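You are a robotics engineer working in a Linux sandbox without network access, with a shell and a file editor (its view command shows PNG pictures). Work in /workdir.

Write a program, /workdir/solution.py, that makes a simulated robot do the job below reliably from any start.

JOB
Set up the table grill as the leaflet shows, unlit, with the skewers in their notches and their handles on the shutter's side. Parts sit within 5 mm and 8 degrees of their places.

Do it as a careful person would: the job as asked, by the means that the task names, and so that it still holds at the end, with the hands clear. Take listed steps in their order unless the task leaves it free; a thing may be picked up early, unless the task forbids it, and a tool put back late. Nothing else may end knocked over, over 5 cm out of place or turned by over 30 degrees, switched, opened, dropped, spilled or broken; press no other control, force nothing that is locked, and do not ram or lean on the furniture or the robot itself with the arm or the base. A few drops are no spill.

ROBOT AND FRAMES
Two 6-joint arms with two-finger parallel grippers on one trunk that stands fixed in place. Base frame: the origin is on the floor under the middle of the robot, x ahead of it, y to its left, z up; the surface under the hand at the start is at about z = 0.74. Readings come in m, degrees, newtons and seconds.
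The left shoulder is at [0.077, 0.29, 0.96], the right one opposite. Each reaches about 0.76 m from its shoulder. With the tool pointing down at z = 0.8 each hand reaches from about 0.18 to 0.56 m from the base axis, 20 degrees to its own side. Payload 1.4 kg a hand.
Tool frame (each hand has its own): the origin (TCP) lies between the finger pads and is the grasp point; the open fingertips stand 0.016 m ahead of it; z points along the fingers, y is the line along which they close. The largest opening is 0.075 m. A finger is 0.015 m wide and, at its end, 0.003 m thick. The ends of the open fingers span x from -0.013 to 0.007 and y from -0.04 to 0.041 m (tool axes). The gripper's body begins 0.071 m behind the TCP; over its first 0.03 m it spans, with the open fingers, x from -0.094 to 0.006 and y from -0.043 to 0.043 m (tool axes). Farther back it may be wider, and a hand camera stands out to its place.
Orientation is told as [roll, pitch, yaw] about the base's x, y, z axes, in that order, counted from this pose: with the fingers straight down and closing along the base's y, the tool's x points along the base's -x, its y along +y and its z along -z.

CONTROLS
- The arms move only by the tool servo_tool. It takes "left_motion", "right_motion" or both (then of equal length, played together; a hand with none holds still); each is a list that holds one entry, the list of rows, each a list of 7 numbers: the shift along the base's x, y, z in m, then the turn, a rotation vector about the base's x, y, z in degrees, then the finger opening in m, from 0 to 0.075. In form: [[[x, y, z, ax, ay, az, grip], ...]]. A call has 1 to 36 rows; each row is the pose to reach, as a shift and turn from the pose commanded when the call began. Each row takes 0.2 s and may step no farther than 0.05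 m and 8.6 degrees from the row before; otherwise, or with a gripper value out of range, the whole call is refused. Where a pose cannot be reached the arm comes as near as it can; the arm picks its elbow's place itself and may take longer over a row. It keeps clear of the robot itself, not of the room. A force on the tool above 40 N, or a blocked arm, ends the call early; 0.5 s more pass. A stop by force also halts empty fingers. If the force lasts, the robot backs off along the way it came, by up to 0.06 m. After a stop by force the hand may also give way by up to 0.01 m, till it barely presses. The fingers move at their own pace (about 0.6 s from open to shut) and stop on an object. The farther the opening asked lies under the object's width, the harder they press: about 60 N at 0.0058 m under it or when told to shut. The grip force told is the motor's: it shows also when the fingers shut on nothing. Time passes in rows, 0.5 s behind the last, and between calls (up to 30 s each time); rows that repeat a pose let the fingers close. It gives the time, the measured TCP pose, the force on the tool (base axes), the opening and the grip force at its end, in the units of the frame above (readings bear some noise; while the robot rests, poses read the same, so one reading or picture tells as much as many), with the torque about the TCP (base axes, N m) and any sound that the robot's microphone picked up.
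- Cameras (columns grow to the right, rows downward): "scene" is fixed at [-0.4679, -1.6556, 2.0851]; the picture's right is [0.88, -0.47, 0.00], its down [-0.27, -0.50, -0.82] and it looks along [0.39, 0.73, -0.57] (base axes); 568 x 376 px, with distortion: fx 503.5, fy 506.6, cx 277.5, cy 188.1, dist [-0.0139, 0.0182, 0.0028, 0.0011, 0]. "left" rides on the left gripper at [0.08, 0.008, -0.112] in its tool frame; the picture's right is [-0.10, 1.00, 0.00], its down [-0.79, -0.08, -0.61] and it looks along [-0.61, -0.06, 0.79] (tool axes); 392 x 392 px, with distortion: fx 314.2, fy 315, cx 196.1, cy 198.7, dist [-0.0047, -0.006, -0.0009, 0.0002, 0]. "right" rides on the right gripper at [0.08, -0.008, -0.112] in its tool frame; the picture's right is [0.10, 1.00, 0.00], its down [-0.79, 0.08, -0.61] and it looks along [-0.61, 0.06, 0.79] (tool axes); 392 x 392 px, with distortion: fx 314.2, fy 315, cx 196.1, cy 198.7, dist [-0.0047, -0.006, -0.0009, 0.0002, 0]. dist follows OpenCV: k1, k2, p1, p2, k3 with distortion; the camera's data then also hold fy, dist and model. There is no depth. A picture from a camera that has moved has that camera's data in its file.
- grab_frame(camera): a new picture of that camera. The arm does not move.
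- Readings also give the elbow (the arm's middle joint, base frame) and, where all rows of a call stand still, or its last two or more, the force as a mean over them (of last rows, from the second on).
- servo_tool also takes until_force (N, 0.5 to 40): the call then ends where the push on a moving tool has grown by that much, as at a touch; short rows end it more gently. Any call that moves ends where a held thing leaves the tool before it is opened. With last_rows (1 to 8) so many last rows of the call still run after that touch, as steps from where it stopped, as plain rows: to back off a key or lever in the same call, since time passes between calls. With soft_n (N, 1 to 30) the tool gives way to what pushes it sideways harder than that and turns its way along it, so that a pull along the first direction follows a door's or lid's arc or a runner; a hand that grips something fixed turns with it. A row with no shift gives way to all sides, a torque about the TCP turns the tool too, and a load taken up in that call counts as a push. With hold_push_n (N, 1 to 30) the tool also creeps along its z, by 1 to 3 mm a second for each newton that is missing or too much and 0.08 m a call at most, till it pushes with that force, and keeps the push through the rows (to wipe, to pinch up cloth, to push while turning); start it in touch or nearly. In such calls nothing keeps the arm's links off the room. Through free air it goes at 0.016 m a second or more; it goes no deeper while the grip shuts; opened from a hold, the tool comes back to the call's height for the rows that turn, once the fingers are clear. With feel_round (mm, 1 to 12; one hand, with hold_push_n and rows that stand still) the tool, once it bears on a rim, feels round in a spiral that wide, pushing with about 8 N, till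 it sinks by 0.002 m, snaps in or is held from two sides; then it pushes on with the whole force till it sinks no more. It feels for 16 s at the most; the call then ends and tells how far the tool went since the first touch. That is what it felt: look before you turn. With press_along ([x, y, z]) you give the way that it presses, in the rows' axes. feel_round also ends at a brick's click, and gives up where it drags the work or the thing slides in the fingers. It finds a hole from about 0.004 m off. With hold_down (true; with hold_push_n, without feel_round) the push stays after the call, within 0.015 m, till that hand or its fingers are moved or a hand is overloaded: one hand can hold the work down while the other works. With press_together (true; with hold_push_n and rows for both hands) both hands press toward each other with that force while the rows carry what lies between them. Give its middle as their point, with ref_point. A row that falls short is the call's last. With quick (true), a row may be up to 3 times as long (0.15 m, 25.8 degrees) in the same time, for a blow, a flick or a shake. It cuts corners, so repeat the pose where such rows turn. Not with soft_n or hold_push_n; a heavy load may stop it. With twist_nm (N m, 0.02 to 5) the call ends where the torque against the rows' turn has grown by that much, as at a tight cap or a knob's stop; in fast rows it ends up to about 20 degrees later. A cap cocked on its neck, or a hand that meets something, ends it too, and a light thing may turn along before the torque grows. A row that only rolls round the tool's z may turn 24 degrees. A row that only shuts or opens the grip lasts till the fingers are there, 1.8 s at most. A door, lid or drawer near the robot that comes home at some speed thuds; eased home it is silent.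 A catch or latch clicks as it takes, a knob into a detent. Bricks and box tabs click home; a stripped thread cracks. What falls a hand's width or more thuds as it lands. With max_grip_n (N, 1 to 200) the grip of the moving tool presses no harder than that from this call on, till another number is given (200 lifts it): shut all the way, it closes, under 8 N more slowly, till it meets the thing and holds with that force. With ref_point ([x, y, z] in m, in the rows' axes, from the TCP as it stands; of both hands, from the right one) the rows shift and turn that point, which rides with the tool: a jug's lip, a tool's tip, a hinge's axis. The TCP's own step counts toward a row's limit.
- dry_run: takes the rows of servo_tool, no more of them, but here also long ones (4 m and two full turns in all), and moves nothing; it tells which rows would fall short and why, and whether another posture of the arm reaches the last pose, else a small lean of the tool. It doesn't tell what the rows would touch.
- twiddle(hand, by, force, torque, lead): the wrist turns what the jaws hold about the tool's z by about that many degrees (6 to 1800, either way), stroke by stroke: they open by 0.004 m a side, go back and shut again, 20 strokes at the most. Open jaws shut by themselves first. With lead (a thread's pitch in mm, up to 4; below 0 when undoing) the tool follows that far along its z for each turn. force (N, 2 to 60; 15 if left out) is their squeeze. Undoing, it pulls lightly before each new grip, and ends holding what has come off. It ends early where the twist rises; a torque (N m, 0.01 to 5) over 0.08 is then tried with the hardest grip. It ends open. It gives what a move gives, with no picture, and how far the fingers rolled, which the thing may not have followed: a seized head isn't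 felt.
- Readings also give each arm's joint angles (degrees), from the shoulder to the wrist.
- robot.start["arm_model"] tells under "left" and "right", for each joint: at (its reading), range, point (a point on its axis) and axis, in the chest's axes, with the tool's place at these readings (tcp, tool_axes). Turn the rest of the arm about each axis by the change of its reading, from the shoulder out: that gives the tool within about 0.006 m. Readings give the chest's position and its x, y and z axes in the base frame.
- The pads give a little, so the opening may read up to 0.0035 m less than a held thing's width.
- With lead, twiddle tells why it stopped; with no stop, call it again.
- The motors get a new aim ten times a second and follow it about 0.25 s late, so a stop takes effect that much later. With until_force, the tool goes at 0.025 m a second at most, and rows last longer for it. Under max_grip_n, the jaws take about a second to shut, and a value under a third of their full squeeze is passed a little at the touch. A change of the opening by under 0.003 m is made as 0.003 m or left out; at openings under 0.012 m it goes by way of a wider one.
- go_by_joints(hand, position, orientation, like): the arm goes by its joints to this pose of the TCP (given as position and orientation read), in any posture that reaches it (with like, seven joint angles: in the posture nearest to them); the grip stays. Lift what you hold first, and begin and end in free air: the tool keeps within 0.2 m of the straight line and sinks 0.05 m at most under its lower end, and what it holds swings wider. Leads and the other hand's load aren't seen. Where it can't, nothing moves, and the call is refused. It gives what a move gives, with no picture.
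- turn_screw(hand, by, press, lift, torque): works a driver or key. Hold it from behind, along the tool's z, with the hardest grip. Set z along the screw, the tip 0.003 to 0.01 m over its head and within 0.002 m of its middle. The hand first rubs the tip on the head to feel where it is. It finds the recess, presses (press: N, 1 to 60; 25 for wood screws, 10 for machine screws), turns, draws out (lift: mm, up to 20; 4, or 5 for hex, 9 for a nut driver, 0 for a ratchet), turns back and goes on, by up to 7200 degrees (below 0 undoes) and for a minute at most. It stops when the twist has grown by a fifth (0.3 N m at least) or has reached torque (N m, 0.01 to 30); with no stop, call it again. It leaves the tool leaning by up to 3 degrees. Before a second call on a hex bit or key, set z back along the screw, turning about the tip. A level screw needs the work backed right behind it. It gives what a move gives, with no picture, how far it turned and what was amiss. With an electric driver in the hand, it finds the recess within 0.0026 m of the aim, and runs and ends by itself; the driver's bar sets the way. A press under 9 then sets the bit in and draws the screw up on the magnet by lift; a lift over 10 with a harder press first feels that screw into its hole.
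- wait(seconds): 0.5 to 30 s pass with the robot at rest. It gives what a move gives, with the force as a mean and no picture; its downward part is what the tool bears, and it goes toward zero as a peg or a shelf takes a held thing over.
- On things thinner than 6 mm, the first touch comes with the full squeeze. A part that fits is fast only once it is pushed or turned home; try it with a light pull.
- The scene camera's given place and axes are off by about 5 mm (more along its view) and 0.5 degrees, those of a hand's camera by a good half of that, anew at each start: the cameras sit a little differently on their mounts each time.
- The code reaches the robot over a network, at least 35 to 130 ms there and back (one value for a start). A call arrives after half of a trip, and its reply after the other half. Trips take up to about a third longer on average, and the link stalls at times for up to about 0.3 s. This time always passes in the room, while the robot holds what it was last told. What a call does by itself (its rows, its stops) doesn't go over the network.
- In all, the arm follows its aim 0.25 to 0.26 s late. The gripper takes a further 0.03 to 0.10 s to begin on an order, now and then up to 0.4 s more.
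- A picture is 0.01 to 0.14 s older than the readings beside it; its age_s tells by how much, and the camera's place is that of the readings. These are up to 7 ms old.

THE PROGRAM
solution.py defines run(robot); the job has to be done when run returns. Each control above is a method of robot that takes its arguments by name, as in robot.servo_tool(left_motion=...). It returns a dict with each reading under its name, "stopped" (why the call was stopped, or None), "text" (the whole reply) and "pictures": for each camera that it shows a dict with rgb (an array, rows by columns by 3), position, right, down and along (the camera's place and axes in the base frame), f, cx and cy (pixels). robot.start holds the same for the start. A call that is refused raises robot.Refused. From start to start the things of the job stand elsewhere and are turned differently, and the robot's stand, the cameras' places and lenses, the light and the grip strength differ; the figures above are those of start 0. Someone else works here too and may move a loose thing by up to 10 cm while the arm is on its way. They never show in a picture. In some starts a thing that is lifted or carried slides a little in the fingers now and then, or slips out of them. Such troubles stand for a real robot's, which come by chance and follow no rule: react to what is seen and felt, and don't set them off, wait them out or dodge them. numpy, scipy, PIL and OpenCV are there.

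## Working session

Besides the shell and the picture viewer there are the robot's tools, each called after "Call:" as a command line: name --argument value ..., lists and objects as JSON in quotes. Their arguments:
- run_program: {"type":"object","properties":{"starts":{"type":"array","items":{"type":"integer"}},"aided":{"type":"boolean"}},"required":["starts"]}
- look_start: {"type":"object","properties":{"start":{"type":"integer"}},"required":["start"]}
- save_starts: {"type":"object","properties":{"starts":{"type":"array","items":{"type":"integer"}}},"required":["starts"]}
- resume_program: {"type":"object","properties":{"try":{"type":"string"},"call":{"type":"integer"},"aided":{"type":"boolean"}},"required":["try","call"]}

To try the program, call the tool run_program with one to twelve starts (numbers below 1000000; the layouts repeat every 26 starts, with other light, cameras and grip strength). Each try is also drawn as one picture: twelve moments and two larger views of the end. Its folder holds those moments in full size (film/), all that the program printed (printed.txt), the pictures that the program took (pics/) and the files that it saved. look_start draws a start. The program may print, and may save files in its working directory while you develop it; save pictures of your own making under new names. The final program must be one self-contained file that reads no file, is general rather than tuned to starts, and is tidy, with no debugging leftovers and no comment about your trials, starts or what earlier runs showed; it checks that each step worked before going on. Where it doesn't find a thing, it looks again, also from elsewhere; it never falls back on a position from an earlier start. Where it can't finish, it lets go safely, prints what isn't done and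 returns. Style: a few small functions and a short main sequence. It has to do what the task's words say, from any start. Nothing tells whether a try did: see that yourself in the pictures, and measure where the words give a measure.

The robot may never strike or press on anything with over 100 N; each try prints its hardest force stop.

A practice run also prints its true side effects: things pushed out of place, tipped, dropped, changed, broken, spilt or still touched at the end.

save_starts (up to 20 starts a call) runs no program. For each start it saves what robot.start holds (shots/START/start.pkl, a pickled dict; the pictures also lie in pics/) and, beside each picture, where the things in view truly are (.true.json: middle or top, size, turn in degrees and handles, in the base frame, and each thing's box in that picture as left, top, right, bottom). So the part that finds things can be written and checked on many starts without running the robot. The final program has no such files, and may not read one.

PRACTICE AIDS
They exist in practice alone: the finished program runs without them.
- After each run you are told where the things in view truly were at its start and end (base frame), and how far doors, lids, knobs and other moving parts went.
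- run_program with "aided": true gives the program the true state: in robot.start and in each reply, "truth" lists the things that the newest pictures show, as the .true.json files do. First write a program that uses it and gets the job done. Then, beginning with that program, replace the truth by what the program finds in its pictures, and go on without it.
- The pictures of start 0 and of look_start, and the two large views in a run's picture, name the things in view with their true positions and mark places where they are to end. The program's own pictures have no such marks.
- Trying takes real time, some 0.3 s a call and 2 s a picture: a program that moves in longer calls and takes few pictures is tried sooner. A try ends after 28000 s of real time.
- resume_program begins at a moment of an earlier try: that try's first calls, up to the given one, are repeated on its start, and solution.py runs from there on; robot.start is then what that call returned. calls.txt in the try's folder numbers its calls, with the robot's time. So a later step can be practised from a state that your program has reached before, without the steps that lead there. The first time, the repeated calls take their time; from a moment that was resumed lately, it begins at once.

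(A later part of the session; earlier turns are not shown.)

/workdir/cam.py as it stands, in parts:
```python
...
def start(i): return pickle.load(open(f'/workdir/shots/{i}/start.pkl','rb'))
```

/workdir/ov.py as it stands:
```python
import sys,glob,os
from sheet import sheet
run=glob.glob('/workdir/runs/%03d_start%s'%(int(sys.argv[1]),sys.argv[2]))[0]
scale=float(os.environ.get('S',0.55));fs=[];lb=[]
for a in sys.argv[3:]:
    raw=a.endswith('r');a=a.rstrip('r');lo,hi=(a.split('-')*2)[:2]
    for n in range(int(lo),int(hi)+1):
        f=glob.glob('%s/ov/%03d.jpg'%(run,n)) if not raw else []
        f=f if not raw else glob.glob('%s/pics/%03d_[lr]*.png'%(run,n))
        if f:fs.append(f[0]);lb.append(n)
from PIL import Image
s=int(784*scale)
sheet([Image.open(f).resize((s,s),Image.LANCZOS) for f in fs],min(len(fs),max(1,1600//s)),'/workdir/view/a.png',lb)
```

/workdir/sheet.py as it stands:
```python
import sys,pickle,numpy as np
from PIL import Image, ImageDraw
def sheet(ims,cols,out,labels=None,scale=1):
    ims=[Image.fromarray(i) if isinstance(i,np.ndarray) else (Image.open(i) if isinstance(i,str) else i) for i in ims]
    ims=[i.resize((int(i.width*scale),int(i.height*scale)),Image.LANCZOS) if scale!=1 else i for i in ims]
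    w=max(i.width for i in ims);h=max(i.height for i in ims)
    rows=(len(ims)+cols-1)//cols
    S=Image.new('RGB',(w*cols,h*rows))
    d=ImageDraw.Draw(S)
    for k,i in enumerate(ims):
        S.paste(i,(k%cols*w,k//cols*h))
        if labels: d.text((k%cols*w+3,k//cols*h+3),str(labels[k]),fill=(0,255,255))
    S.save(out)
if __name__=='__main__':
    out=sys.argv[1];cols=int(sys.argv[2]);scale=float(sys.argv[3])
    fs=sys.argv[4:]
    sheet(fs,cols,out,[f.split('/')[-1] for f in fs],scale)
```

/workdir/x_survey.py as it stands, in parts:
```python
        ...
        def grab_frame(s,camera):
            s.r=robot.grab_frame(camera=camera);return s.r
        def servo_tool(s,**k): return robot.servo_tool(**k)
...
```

Call:
run_program --starts '[0,4]' --aided true

```text
start 0: the program ran to its end; ended at 143 s after 108 calls; force stops 0; side effects: gr skewer0 broken; gr skewer1 broken; gr skewer2 broken; picture: runs/013_start0/film.png
truly, at the start (base frame, m): ash pan middle [0.57, -0.258, 0.752], turned -84.0 degrees; fire grate middle [0.273, -0.205, 0.752], turned 126.0 degrees; fire grate middle [0.419, -0.192, 0.752], turned -92.0 degrees; charcoal stick middle [0.293, -0.326, 0.751], turned -14.0 degrees; charcoal stick middle [0.45, -0.353, 0.751], turned 6.0 degrees; charcoal stick middle [0.593, -0.063, 0.751], turned 124.0 degrees; charcoal stick middle [0.342, 0.009, 0.751], turned -69.0 degrees; vent shutter middle [0.251, 0.286, 0.766], turned -91.0 degrees; skewer rail middle [0.249, 0.02, 0.752], turned 96.0 degrees; skewer rail middle [0.296, 0.013, 0.752], turned -90.0 degrees; chicken skewer middle [0.335, 0.241, 0.754], turned 176.0 degrees; leek skewer middle [0.484, 0.276, 0.754], turned 0.0 degrees; leek skewer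 middle [0.532, 0.276, 0.754], turned 0.0 degrees; chicken skewer middle [0.606, 0.209, 0.75], turned 170.0 degrees; clay table grill middle [0.46, 0.013, 0.79], turned -90.0 degrees; shutter holder middle [0.251, 0.286, 0.748], turned -91.0 degrees
truly, at the end (base frame, m): ash pan middle [0.57, -0.258, 0.752], turned -84.0 degrees; fire grate middle [0.273, -0.205, 0.752], turned 126.0 degrees; fire grate middle [0.419, -0.192, 0.752], turned -92.0 degrees; charcoal stick middle [0.293, -0.326, 0.751], turned -14.0 degrees; charcoal stick middle [0.45, -0.353, 0.751], turned 6.0 degrees; charcoal stick middle [0.593, -0.063, 0.751], turned 124.0 degrees; charcoal stick middle [0.342, 0.009, 0.751], turned -69.0 degrees; vent shutter middle [0.251, 0.286, 0.766], turned -91.0 degrees; skewer rail middle [0.249, 0.02, 0.752], turned 96.0 degrees; skewer rail middle [0.296, 0.013, 0.752], turned -90.0 degrees; chicken skewer middle [0.334, 0.241, 0.754], turned 176.0 degrees; leek skewer middle [0.483, 0.275, 0.754], turned 0.0 degrees; chicken skewer middle [0.447, 0.442, 0.75], turned -70.0 degrees; leek skewer middle [0.534, 0.277, 0.754], turned 0.0 degrees; chicken skewer middle [0.603, 0.269, 0.75], turned 169.0 degrees; skewer platter middle [0.436, 0.275, 0.744], turned -90.0 degrees
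0 chicken 4 width 6.5 6.2 force 49.0 [0.786, 0.809] tool z 0.808 44
0 chicken 6 width 7.4 7.1 force 32.7 [0.79, 0.82] tool z 0.813 59
0 chicken 9 width 6.8 6.8 force 52.1 [0.795, 0.817] tool z 0.816 74
0 leek 14 width 7.7 7.7 force 21.5 [0.795, 0.817] tool z 0.817 89
0 leek 25 width 6.8 6.2 force 40.9 [0.795, 0.817] tool z 0.814 104

start 4: the program ran to its end; ended at 146 s after 110 calls; force stops 6, the hardest at 40 N; side effects: none; picture: runs/013_start4/film.png
truly, at the start (base frame, m): ash pan middle [0.55, -0.053, 0.752], turned -84.0 degrees; fire grate middle [0.292, -0.005, 0.752], turned -91.0 degrees; fire grate middle [0.411, -0.007, 0.752], turned -92.0 degrees; charcoal stick middle [0.278, -0.105, 0.751], turned -13.0 degrees; charcoal stick middle [0.316, 0.091, 0.751], turned -5.0 degrees; charcoal stick middle [0.61, 0.264, 0.751], turned -62.0 degrees; charcoal stick middle [0.582, 0.119, 0.751], turned -98.0 degrees; vent shutter middle [0.27, 0.527, 0.766], turned -91.0 degrees; skewer rail middle [0.265, 0.278, 0.752], turned -87.0 degrees; skewer rail middle [0.218, 0.231, 0.752], turned -85.0 degrees; chicken skewer middle [0.338, 0.45, 0.754], turned 180.0 degrees; leek skewer middle [0.493, 0.483, 0.754], turned 5.0 degrees; chicken skewer middle [0.397, 0.476, 0.754], turned 5.0 degrees; chicken skewer middle [0.445, 0.48, 0.754], turned 5.0 degrees; clay table grill middle [0.46, 0.213, 0.79], turned -90.0 degrees; drilled slat middle [0.256, -0.279, 0.75], turned 0.0 degrees
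truly, at the end (base frame, m): ash pan middle [0.55, -0.053, 0.752], turned -84.0 degrees; fire grate middle [0.292, -0.005, 0.752], turned -91.0 degrees; fire grate middle [0.411, -0.007, 0.752], turned -92.0 degrees; charcoal stick middle [0.278, -0.105, 0.751], turned -13.0 degrees; charcoal stick middle [0.61, 0.264, 0.751], turned -62.0 degrees; charcoal stick middle [0.582, 0.119, 0.751], turned -98.0 degrees; vent shutter middle [0.27, 0.527, 0.766], turned -91.0 degrees; skewer rail middle [0.265, 0.278, 0.752], turned -87.0 degrees; skewer rail middle [0.218, 0.231, 0.752], turned -85.0 degrees; chicken skewer middle [0.337, 0.45, 0.754], turned -180.0 degrees; leek skewer middle [0.494, 0.481, 0.754], turned 4.0 degrees; chicken skewer middle [0.397, 0.478, 0.754], turned 4.0 degrees; leek skewer middle [0.609, 0.529, 0.75], turned -84.0 degrees; chicken skewer middle [0.445, 0.48, 0.754], turned 5.0 degrees; skewer platter middle [0.445, 0.479, 0.744], turned -85.0 degrees; shutter holder middle [0.27, 0.527, 0.748], turned -91.0 degrees
1 chicken 3 width 26.6 26.6 force 2.4 [0.79, 0.812] tool z 0.815 46
1 chicken 5 width 25.9 25.9 force 7.3 [0.791, 0.813] tool z 0.815 61
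1 chicken 8 width 26.3 26.3 force 10.3 [0.793, 0.815] tool z 0.817 76
1 leek 12 width 47.4 26.3 force 0.0 [0.744, 0.765] tool z 0.777 91
1 leek 20 width 25.2 25.2 force 16.4 [0.792, 0.814] tool z 0.818 106
```

```bash
cd /workdir; awk -F'[][]' '$2>=80 && $2<=96' runs/013_start4/log.txt | cut -c1-200; S=0.5 python ov.py 13 4 38-50 82-96
```

```text
[80]   loc l chicken 0.70 167 moved (-0.2 -1.2 -0.0|-0.1 0.0 0.6) vs truth [-0.1 -4.2  0.4]
[80]   cheapest 1.8 0.1s
[81]   grip 47.0 -> 47.4
[82]   go l [33.5 64.1 45.  41.4 26.8 46.3] miss [ 0.3 -0.6  0.9 -0.7  0.1  0.4] 0.1s
[83]   loc l leek 0.72 186 moved (-0.6 0.6 -0.8|0.1 0.2 0.8) vs truth [-3.5  0.5  0.6]
[84]   move miss(base) [ 1.1 -1.7  0.6] rot [ 0.5 -0.3  0. ] F [-3.7 -2.9 -0.5]
[85]   loc l leek 0.57 172 moved (-2.1 3.6 2.9|-0.0 0.5 0.2) vs truth [-3.   2.4  0.7]
[86]   move miss(base) [6.2 2.4 8. ] rot [-0.9 -1.1  0.5] F [-12.8  -6.1   7.9]
[87] STOPPED stopped in row 1 (left hand): the force on the tool passed its limit at 40 N (the readings are from after the stop); the commanded pose is now the measured one
[87]   grip 0.0 -> 47.4
[88] STOPPED stopped in row 3 (left hand): the force on the tool passed its limit at 40 N (the readings are from after the stop); the commanded pose is now the measured one
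[88]   move miss(base) [ -6.8  -5.7 -41.8] rot [ 1.5  1.4 -0.8] F [-1.9 -1.5 -1.8]
[89] STOPPED stopped in row 3 (left hand): the force on the tool passed its limit at 40 N (the readings are from after the stop); the commanded pose is now the measured one
[89]   move miss(base) [-13.  -48.7 -40.8] rot [ 2.4  0.4 -1.7] F [ 2.1  1.2 -3.3]
[90] STOPPED stopped in row 2 (left hand): the force on the tool passed its limit at 40 N (the readings are from after the stop); the commanded pose is now the measured one
[90]   move miss(base) [-16.   -3.  -37.1] rot [ 3.2  1.1 -1.9] F [-0.5  0.2  0. ]
[91]   loc l leek 0.35 164 moved (0.0 0.0 0.0|-0.0 0.0 -0.0) vs truth [ 4.  29.4  0.7]
[92]   move miss(base) [3.9 3.  3.2] rot [-1.4  0.2  0.7] F [-6.1 -2.9 -0.1]
[93]   grip 47.0 -> 46.6
[94] STOPPED stopped in row 4 (left hand): the force on the tool passed its limit at 40 N (the readings are from after the stop); the commanded pose is now the measured one
[94]   move miss(base) [ -4.4  -0.6 -29.7] rot [ 0.1  1.1 -0.4] F [ 5.   4.5 -1. ]
[95]   loc l leek 0.27 167 moved (0.0 0.0 0.0|0.0 -0.0 -0.0) vs truth [-4.  43.4  0.7]
[95]   cheapest 0.0 0.0s
[96] STOPPED stopped in row 1 (left hand): the force on the tool passed its limit at 40 N (the readings are from after the stop); the commanded pose is now the measured one
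[96]   grip 43.0 -> 42.9
```

View /workdir/view/a.png

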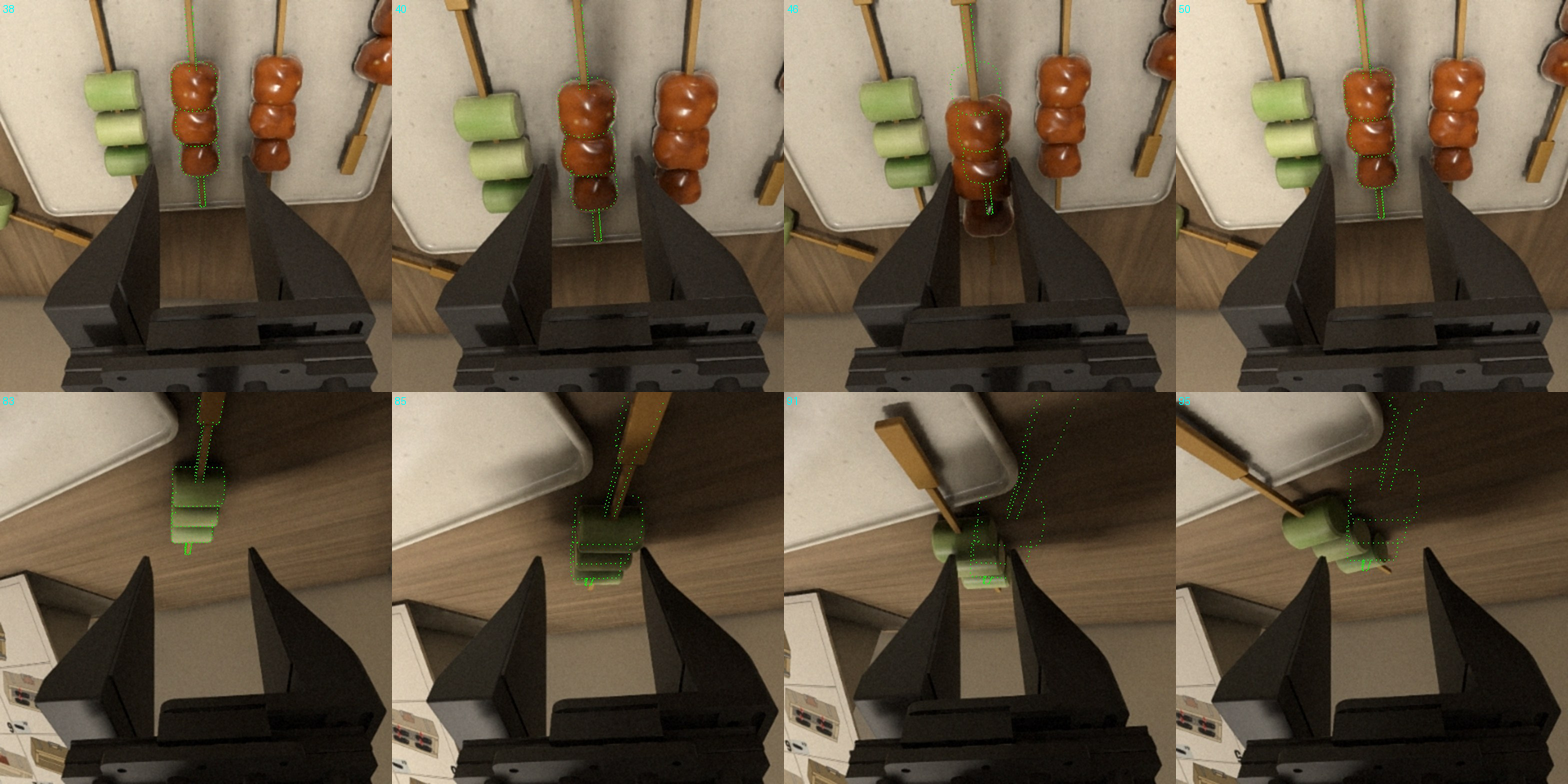

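```bash
cd /workdir; ls runs/013_start4/film; sed -n 82,97p runs/013_start4/calls.txt; for f in $(ls runs/013_start4/pics/*_left.json | tail -9); do echo $f $(cut -c1-150 $f); done
```

```text
00_0s.png
01_13s.png
02_28s.png
03_39s.png
04_50s.png
05_68s.png
06_80s.png
07_92s.png
08_107s.png
09_122s.png
10_136s.png
11_146s.png
82 117.3 s servo_tool
83 117.3 s grab_frame
84 118.7 s servo_tool
85 118.8 s grab_frame
86 119.9 s servo_tool
87 121.5 s servo_tool
88 122.8 s servo_tool
89 123.8 s servo_tool
90 124.7 s servo_tool
91 124.8 s grab_frame
92 126.5 s servo_tool
93 127.7 s servo_tool
94 128.9 s servo_tool
95 129.0 s grab_frame
96 130.1 s servo_tool
97 134.2 s servo_tool
runs/013_start4/pics/096_left.json {"position": [0.3492, 0.515, 0.9322], "right": [0.9947, -0.0846, -0.0599], "down": [-0.0347, -0.8162, 0.5767], "along": [-0.0976, -0.5715, -0.8148], "
runs/013_start4/pics/100_left.json {"position": [0.4595, 0.6412, 0.8693], "right": [0.3787, 0.9129, 0.1524], "down": [0.1632, -0.2281, 0.9598], "along": [0.911, -0.3387, -0.2354], "f":
runs/013_start4/pics/102_left.json {"position": [0.4839, 0.6277, 0.8353], "right": [0.373, 0.9173, 0.14], "down": [0.1684, -0.2153, 0.962], "along": [0.9125, -0.3352, -0.2347], "f": 314
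runs/013_start4/pics/109_left.json {"position": [0.4799, 0.629, 0.8344], "right": [0.3766, 0.9234, 0.073], "down": [0.1882, -0.1535, 0.9701], "along": [0.9071, -0.3516, -0.2317], "f": 3
runs/013_start4/pics/114_left.json {"position": [0.4902, 0.6273, 0.8426], "right": [0.361, 0.9234, 0.1302], "down": [0.1665, -0.2012, 0.9653], "along": [0.9176, -0.3268, -0.2263], "f":
runs/013_start4/pics/117_left.json {"position": [0.4862, 0.4314, 0.9434], "right": [-0.9965, 0.0275, -0.079], "down": [-0.0323, 0.7439, 0.6674], "along": [0.0772, 0.6677, -0.7404], "f":
runs/013_start4/pics/119_left.json {"position": [0.4799, 0.4276, 0.8995], "right": [-0.9964, 0.003, -0.0853], "down": [-0.0548, 0.7432, 0.6668], "along": [0.0653, 0.6691, -0.7403], "f":
runs/013_start4/pics/126_left.json {"position": [0.4828, 0.4255, 0.9298], "right": [-0.9959, 0.0006, -0.0905], "down": [-0.0606, 0.739, 0.671], "along": [0.0673, 0.6737, -0.736], "f": 3
runs/013_start4/pics/131_left.json {"position": [0.4823, 0.4283, 0.9266], "right": [-0.9953, -0.0111, -0.0959], "down": [-0.0731, 0.7367, 0.6722], "along": [0.0632, 0.6761, -0.7341], "f
```

View /workdir/runs/013_start4/film.png

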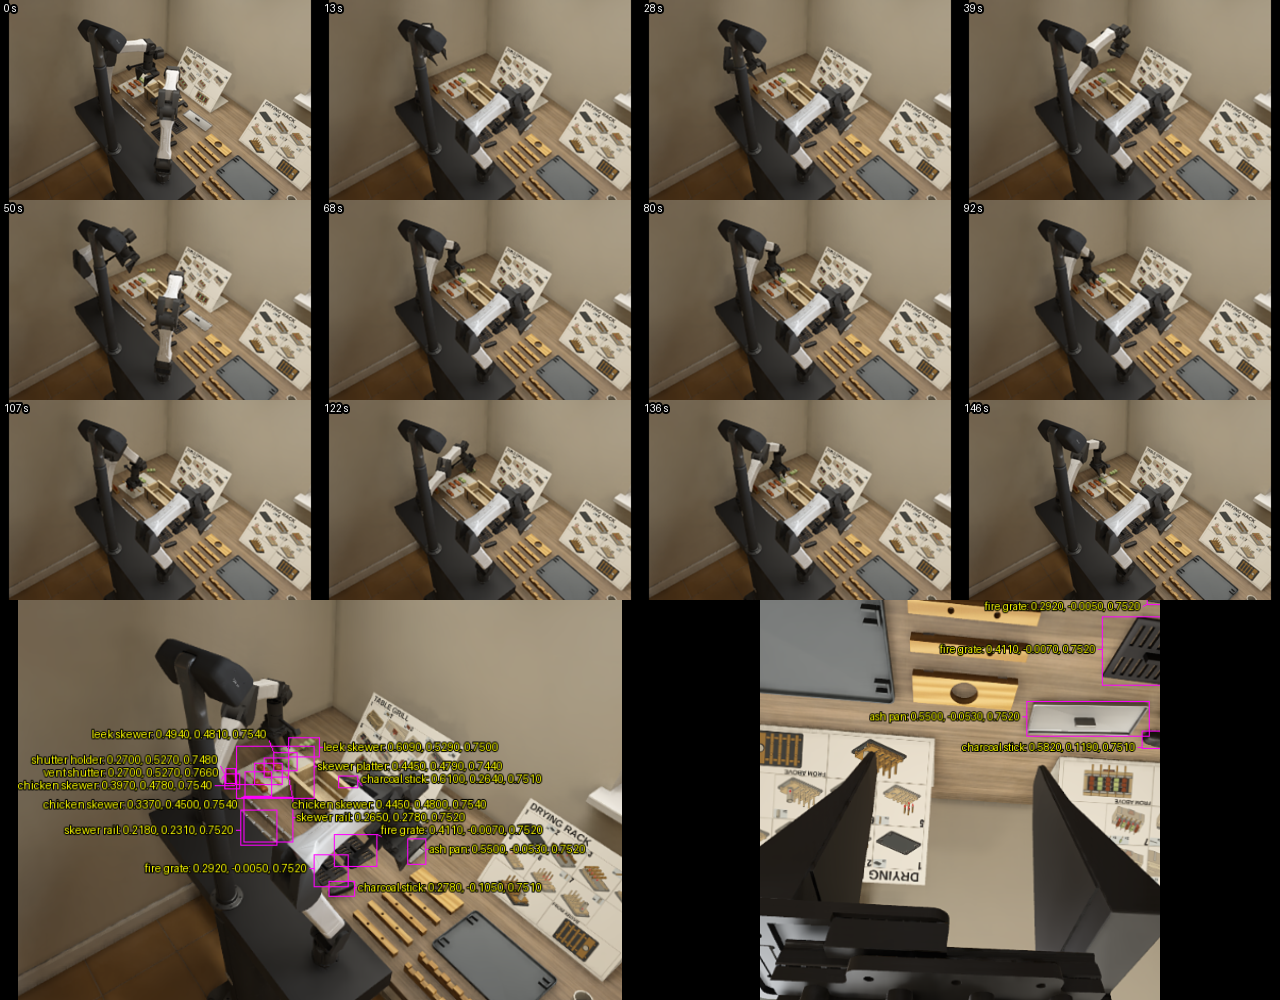

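```bash
cd /workdir; cat > solution.py <<'E'
import numpy as np
from PIL import Image
np.set_printoptions(precision=1,suppress=True)
def run(robot):
    def show(r,tag):
        print(tag,np.array(r['left_position'])*1000,np.array(r['left_joint angles']),np.array(r['left_force']),np.array(r['left_wrist_torque']),(r['stopped'] or '')[:30])
    print(robot.start['text'][:900])
    z=np.array([0.618,-0.133,-0.772])
    show(robot.wait(seconds=0.5),'w')
    for k in range(12):
        r=robot.servo_tool(left_motion=[[list(z*0.005)+[0,0,0,0.047]]]);show(r,k)
        if k in(3,7,11):
            for c in('scene','left'):Image.fromarray(robot.grab_frame(camera=c)['pictures'][c]['rgb']).save(f'{c}{k}.png')
    for k in range(4):
        r=robot.servo_tool(left_motion=[[[0,0,0.01,0,0,0,0.047]]]);show(r,'up')
E
```

```text
(no output)
```

Call:
resume_program --try "013_start4" --call 83

```text
start 4: the program ran to its end; ended at 133 s after 23 calls; force stops 4, the hardest at 40 N; side effects: none; picture: runs/014_start4/film.png
truly, at the start (base frame, m): ash pan middle [0.55, -0.053, 0.752], turned -84.0 degrees; fire grate middle [0.292, -0.005, 0.752], turned -91.0 degrees; fire grate middle [0.411, -0.007, 0.752], turned -92.0 degrees; charcoal stick middle [0.278, -0.105, 0.751], turned -13.0 degrees; charcoal stick middle [0.316, 0.091, 0.751], turned -5.0 degrees; charcoal stick middle [0.61, 0.264, 0.751], turned -62.0 degrees; charcoal stick middle [0.582, 0.119, 0.751], turned -98.0 degrees; vent shutter middle [0.27, 0.527, 0.766], turned -91.0 degrees; skewer rail middle [0.265, 0.278, 0.752], turned -87.0 degrees; skewer rail middle [0.218, 0.231, 0.752], turned -85.0 degrees; chicken skewer middle [0.338, 0.45, 0.754], turned 180.0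 degrees; leek skewer middle [0.493, 0.483, 0.754], turned 5.0 degrees; chicken skewer middle [0.397, 0.476, 0.754], turned 5.0 degrees; chicken skewer middle [0.445, 0.48, 0.754], turned 5.0 degrees; clay table grill middle [0.46, 0.213, 0.79], turned -90.0 degrees; drilled slat middle [0.256, -0.279, 0.75], turned 0.0 degrees
truly, at the end (base frame, m): ash pan middle [0.55, -0.053, 0.752], turned -84.0 degrees; fire grate middle [0.292, -0.005, 0.752], turned -91.0 degrees; fire grate middle [0.411, -0.007, 0.752], turned -92.0 degrees; charcoal stick middle [0.278, -0.105, 0.751], turned -13.0 degrees; charcoal stick middle [0.61, 0.264, 0.751], turned -62.0 degrees; charcoal stick middle [0.582, 0.119, 0.751], turned -98.0 degrees; vent shutter middle [0.27, 0.527, 0.766], turned -91.0 degrees; skewer rail middle [0.265, 0.278, 0.752], turned -87.0 degrees; skewer rail middle [0.218, 0.231, 0.752], turned -85.0 degrees; chicken skewer middle [0.337, 0.45, 0.754], turned -180.0 degrees; leek skewer middle [0.493, 0.483, 0.754], turned 5.0 degrees; chicken skewer middle [0.397, 0.478, 0.754], turned 4.0 degrees; leek skewer middle [0.601, 0.541, 0.75], turned -93.0 degrees; chicken skewer middle [0.445, 0.48, 0.754], turned 5.0 degrees; skewer platter middle [0.445, 0.479, 0.744], turned -85.0 degrees; shutter holder middle [0.27, 0.527, 0.748], turned -91.0 degrees
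taken
w [584.3 595.5 834.2] [-33.9  63.5   0.   45.5  40.9  63.1 -46.6] [-5.4 -3.8 -1. ] [ 0.1 -0.   0. ] 
0 [588.4 594.3 831.4] [-33.6  64.6   0.   44.1  41.   63.1 -46.3] [-5.2 -4.2 -0.2] [ 0. -0.  0.] 
1 [592.  591.6 827.8] [-33.2  65.4   0.   43.4  40.8  63.1 -46. ] [-6.8 -3.3 -0.6] [ 0.  0. -0.] 
2 [595.3 591.4 822.7] [-33.   66.8   0.   41.8  40.9  63.2 -45.8] [-6.2 -4.8  0.4] [ 0.  -0.1 -0. ] 
3 [598.  590.2 818.7] [-32.7  67.8   0.   40.8  40.8  63.2 -45.6] [-5.9 -5.  -0.5] [ 0. -0. -0.] 
4 [600.9 588.4 814.3] [-32.5  68.8   0.   39.9  40.7  63.2 -45.3] [-6.3 -4.9  0.5] [ 0. -0.  0.] 
5 [604.1 588.4 810.6] [-32.3  70.    0.   38.4  40.8  63.2 -45.1] [-6.3 -4.5 -0.8] [ 0.1 -0.  -0. ] 
6 [607.3 587.2 806.6] [-32.   71.3   0.   36.8  41.   63.4 -44.8] [-2.4 -0.8  1.1] [ 0. -0. -0.] 
7 [610.3 586.9 801.4] [-31.9  72.9   0.   34.7  41.5  63.4 -44.7] [-6.2 -3.8  1. ] [-0.  -0.1 -0. ] 
8 [613.  585.8 797. ] [-31.6  74.8   0.   31.9  42.5  63.5 -44.4] [-6.8 -3.3  0.8] [ 0.  -0.1 -0. ] 
9 [619.  586.2 797.4] [-31.3  76.5   0.   28.7  43.1  63.7 -44.2] [-13.7  -8.4   0.5] [-0.  -0.  -0.1] 
10 [607.9 579.2 777.9] [-31.3  77.4   0.   30.   44.4  63.6 -44.2] [ 6.2  4.1 -1.1] [-0.   0.1  0. ] stopped in row 1 (left hand): 
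11 [614.1 579.3 780.6] [-31.1  77.8   0.   29.2  43.6  63.3 -44.2] [ 1.6  1.3 -2.4] [-0.  0. -0.] stopped in row 1 (left hand): 
up [607.8 576.3 780.5] [-31.2  76.5   0.   31.3  44.2  63.3 -44.2] [ 5.4  4.1 -1. ] [-0.  0.  0.] stopped in row 1 (left hand): 
up [612.7 579.1 797.9] [-31.2  75.7   0.   29.4  45.3  63.4 -44.2] [-6.2 -2.9  1. ] [0. 0. 0.] 
up [604.6 574.2 790. ] [-31.2  76.1   0.   29.8  47.1  63.4 -44.3] [ 6.4  3.7 -1.5] [-0.1  0.   0. ] stopped in row 1 (left hand): 
up [606.8 575.9 802.4] [-31.2  75.    0.   29.4  47.6  63.4 -44.3] [-0.2  0.6 -1.3] [ 0. -0.  0.]
```

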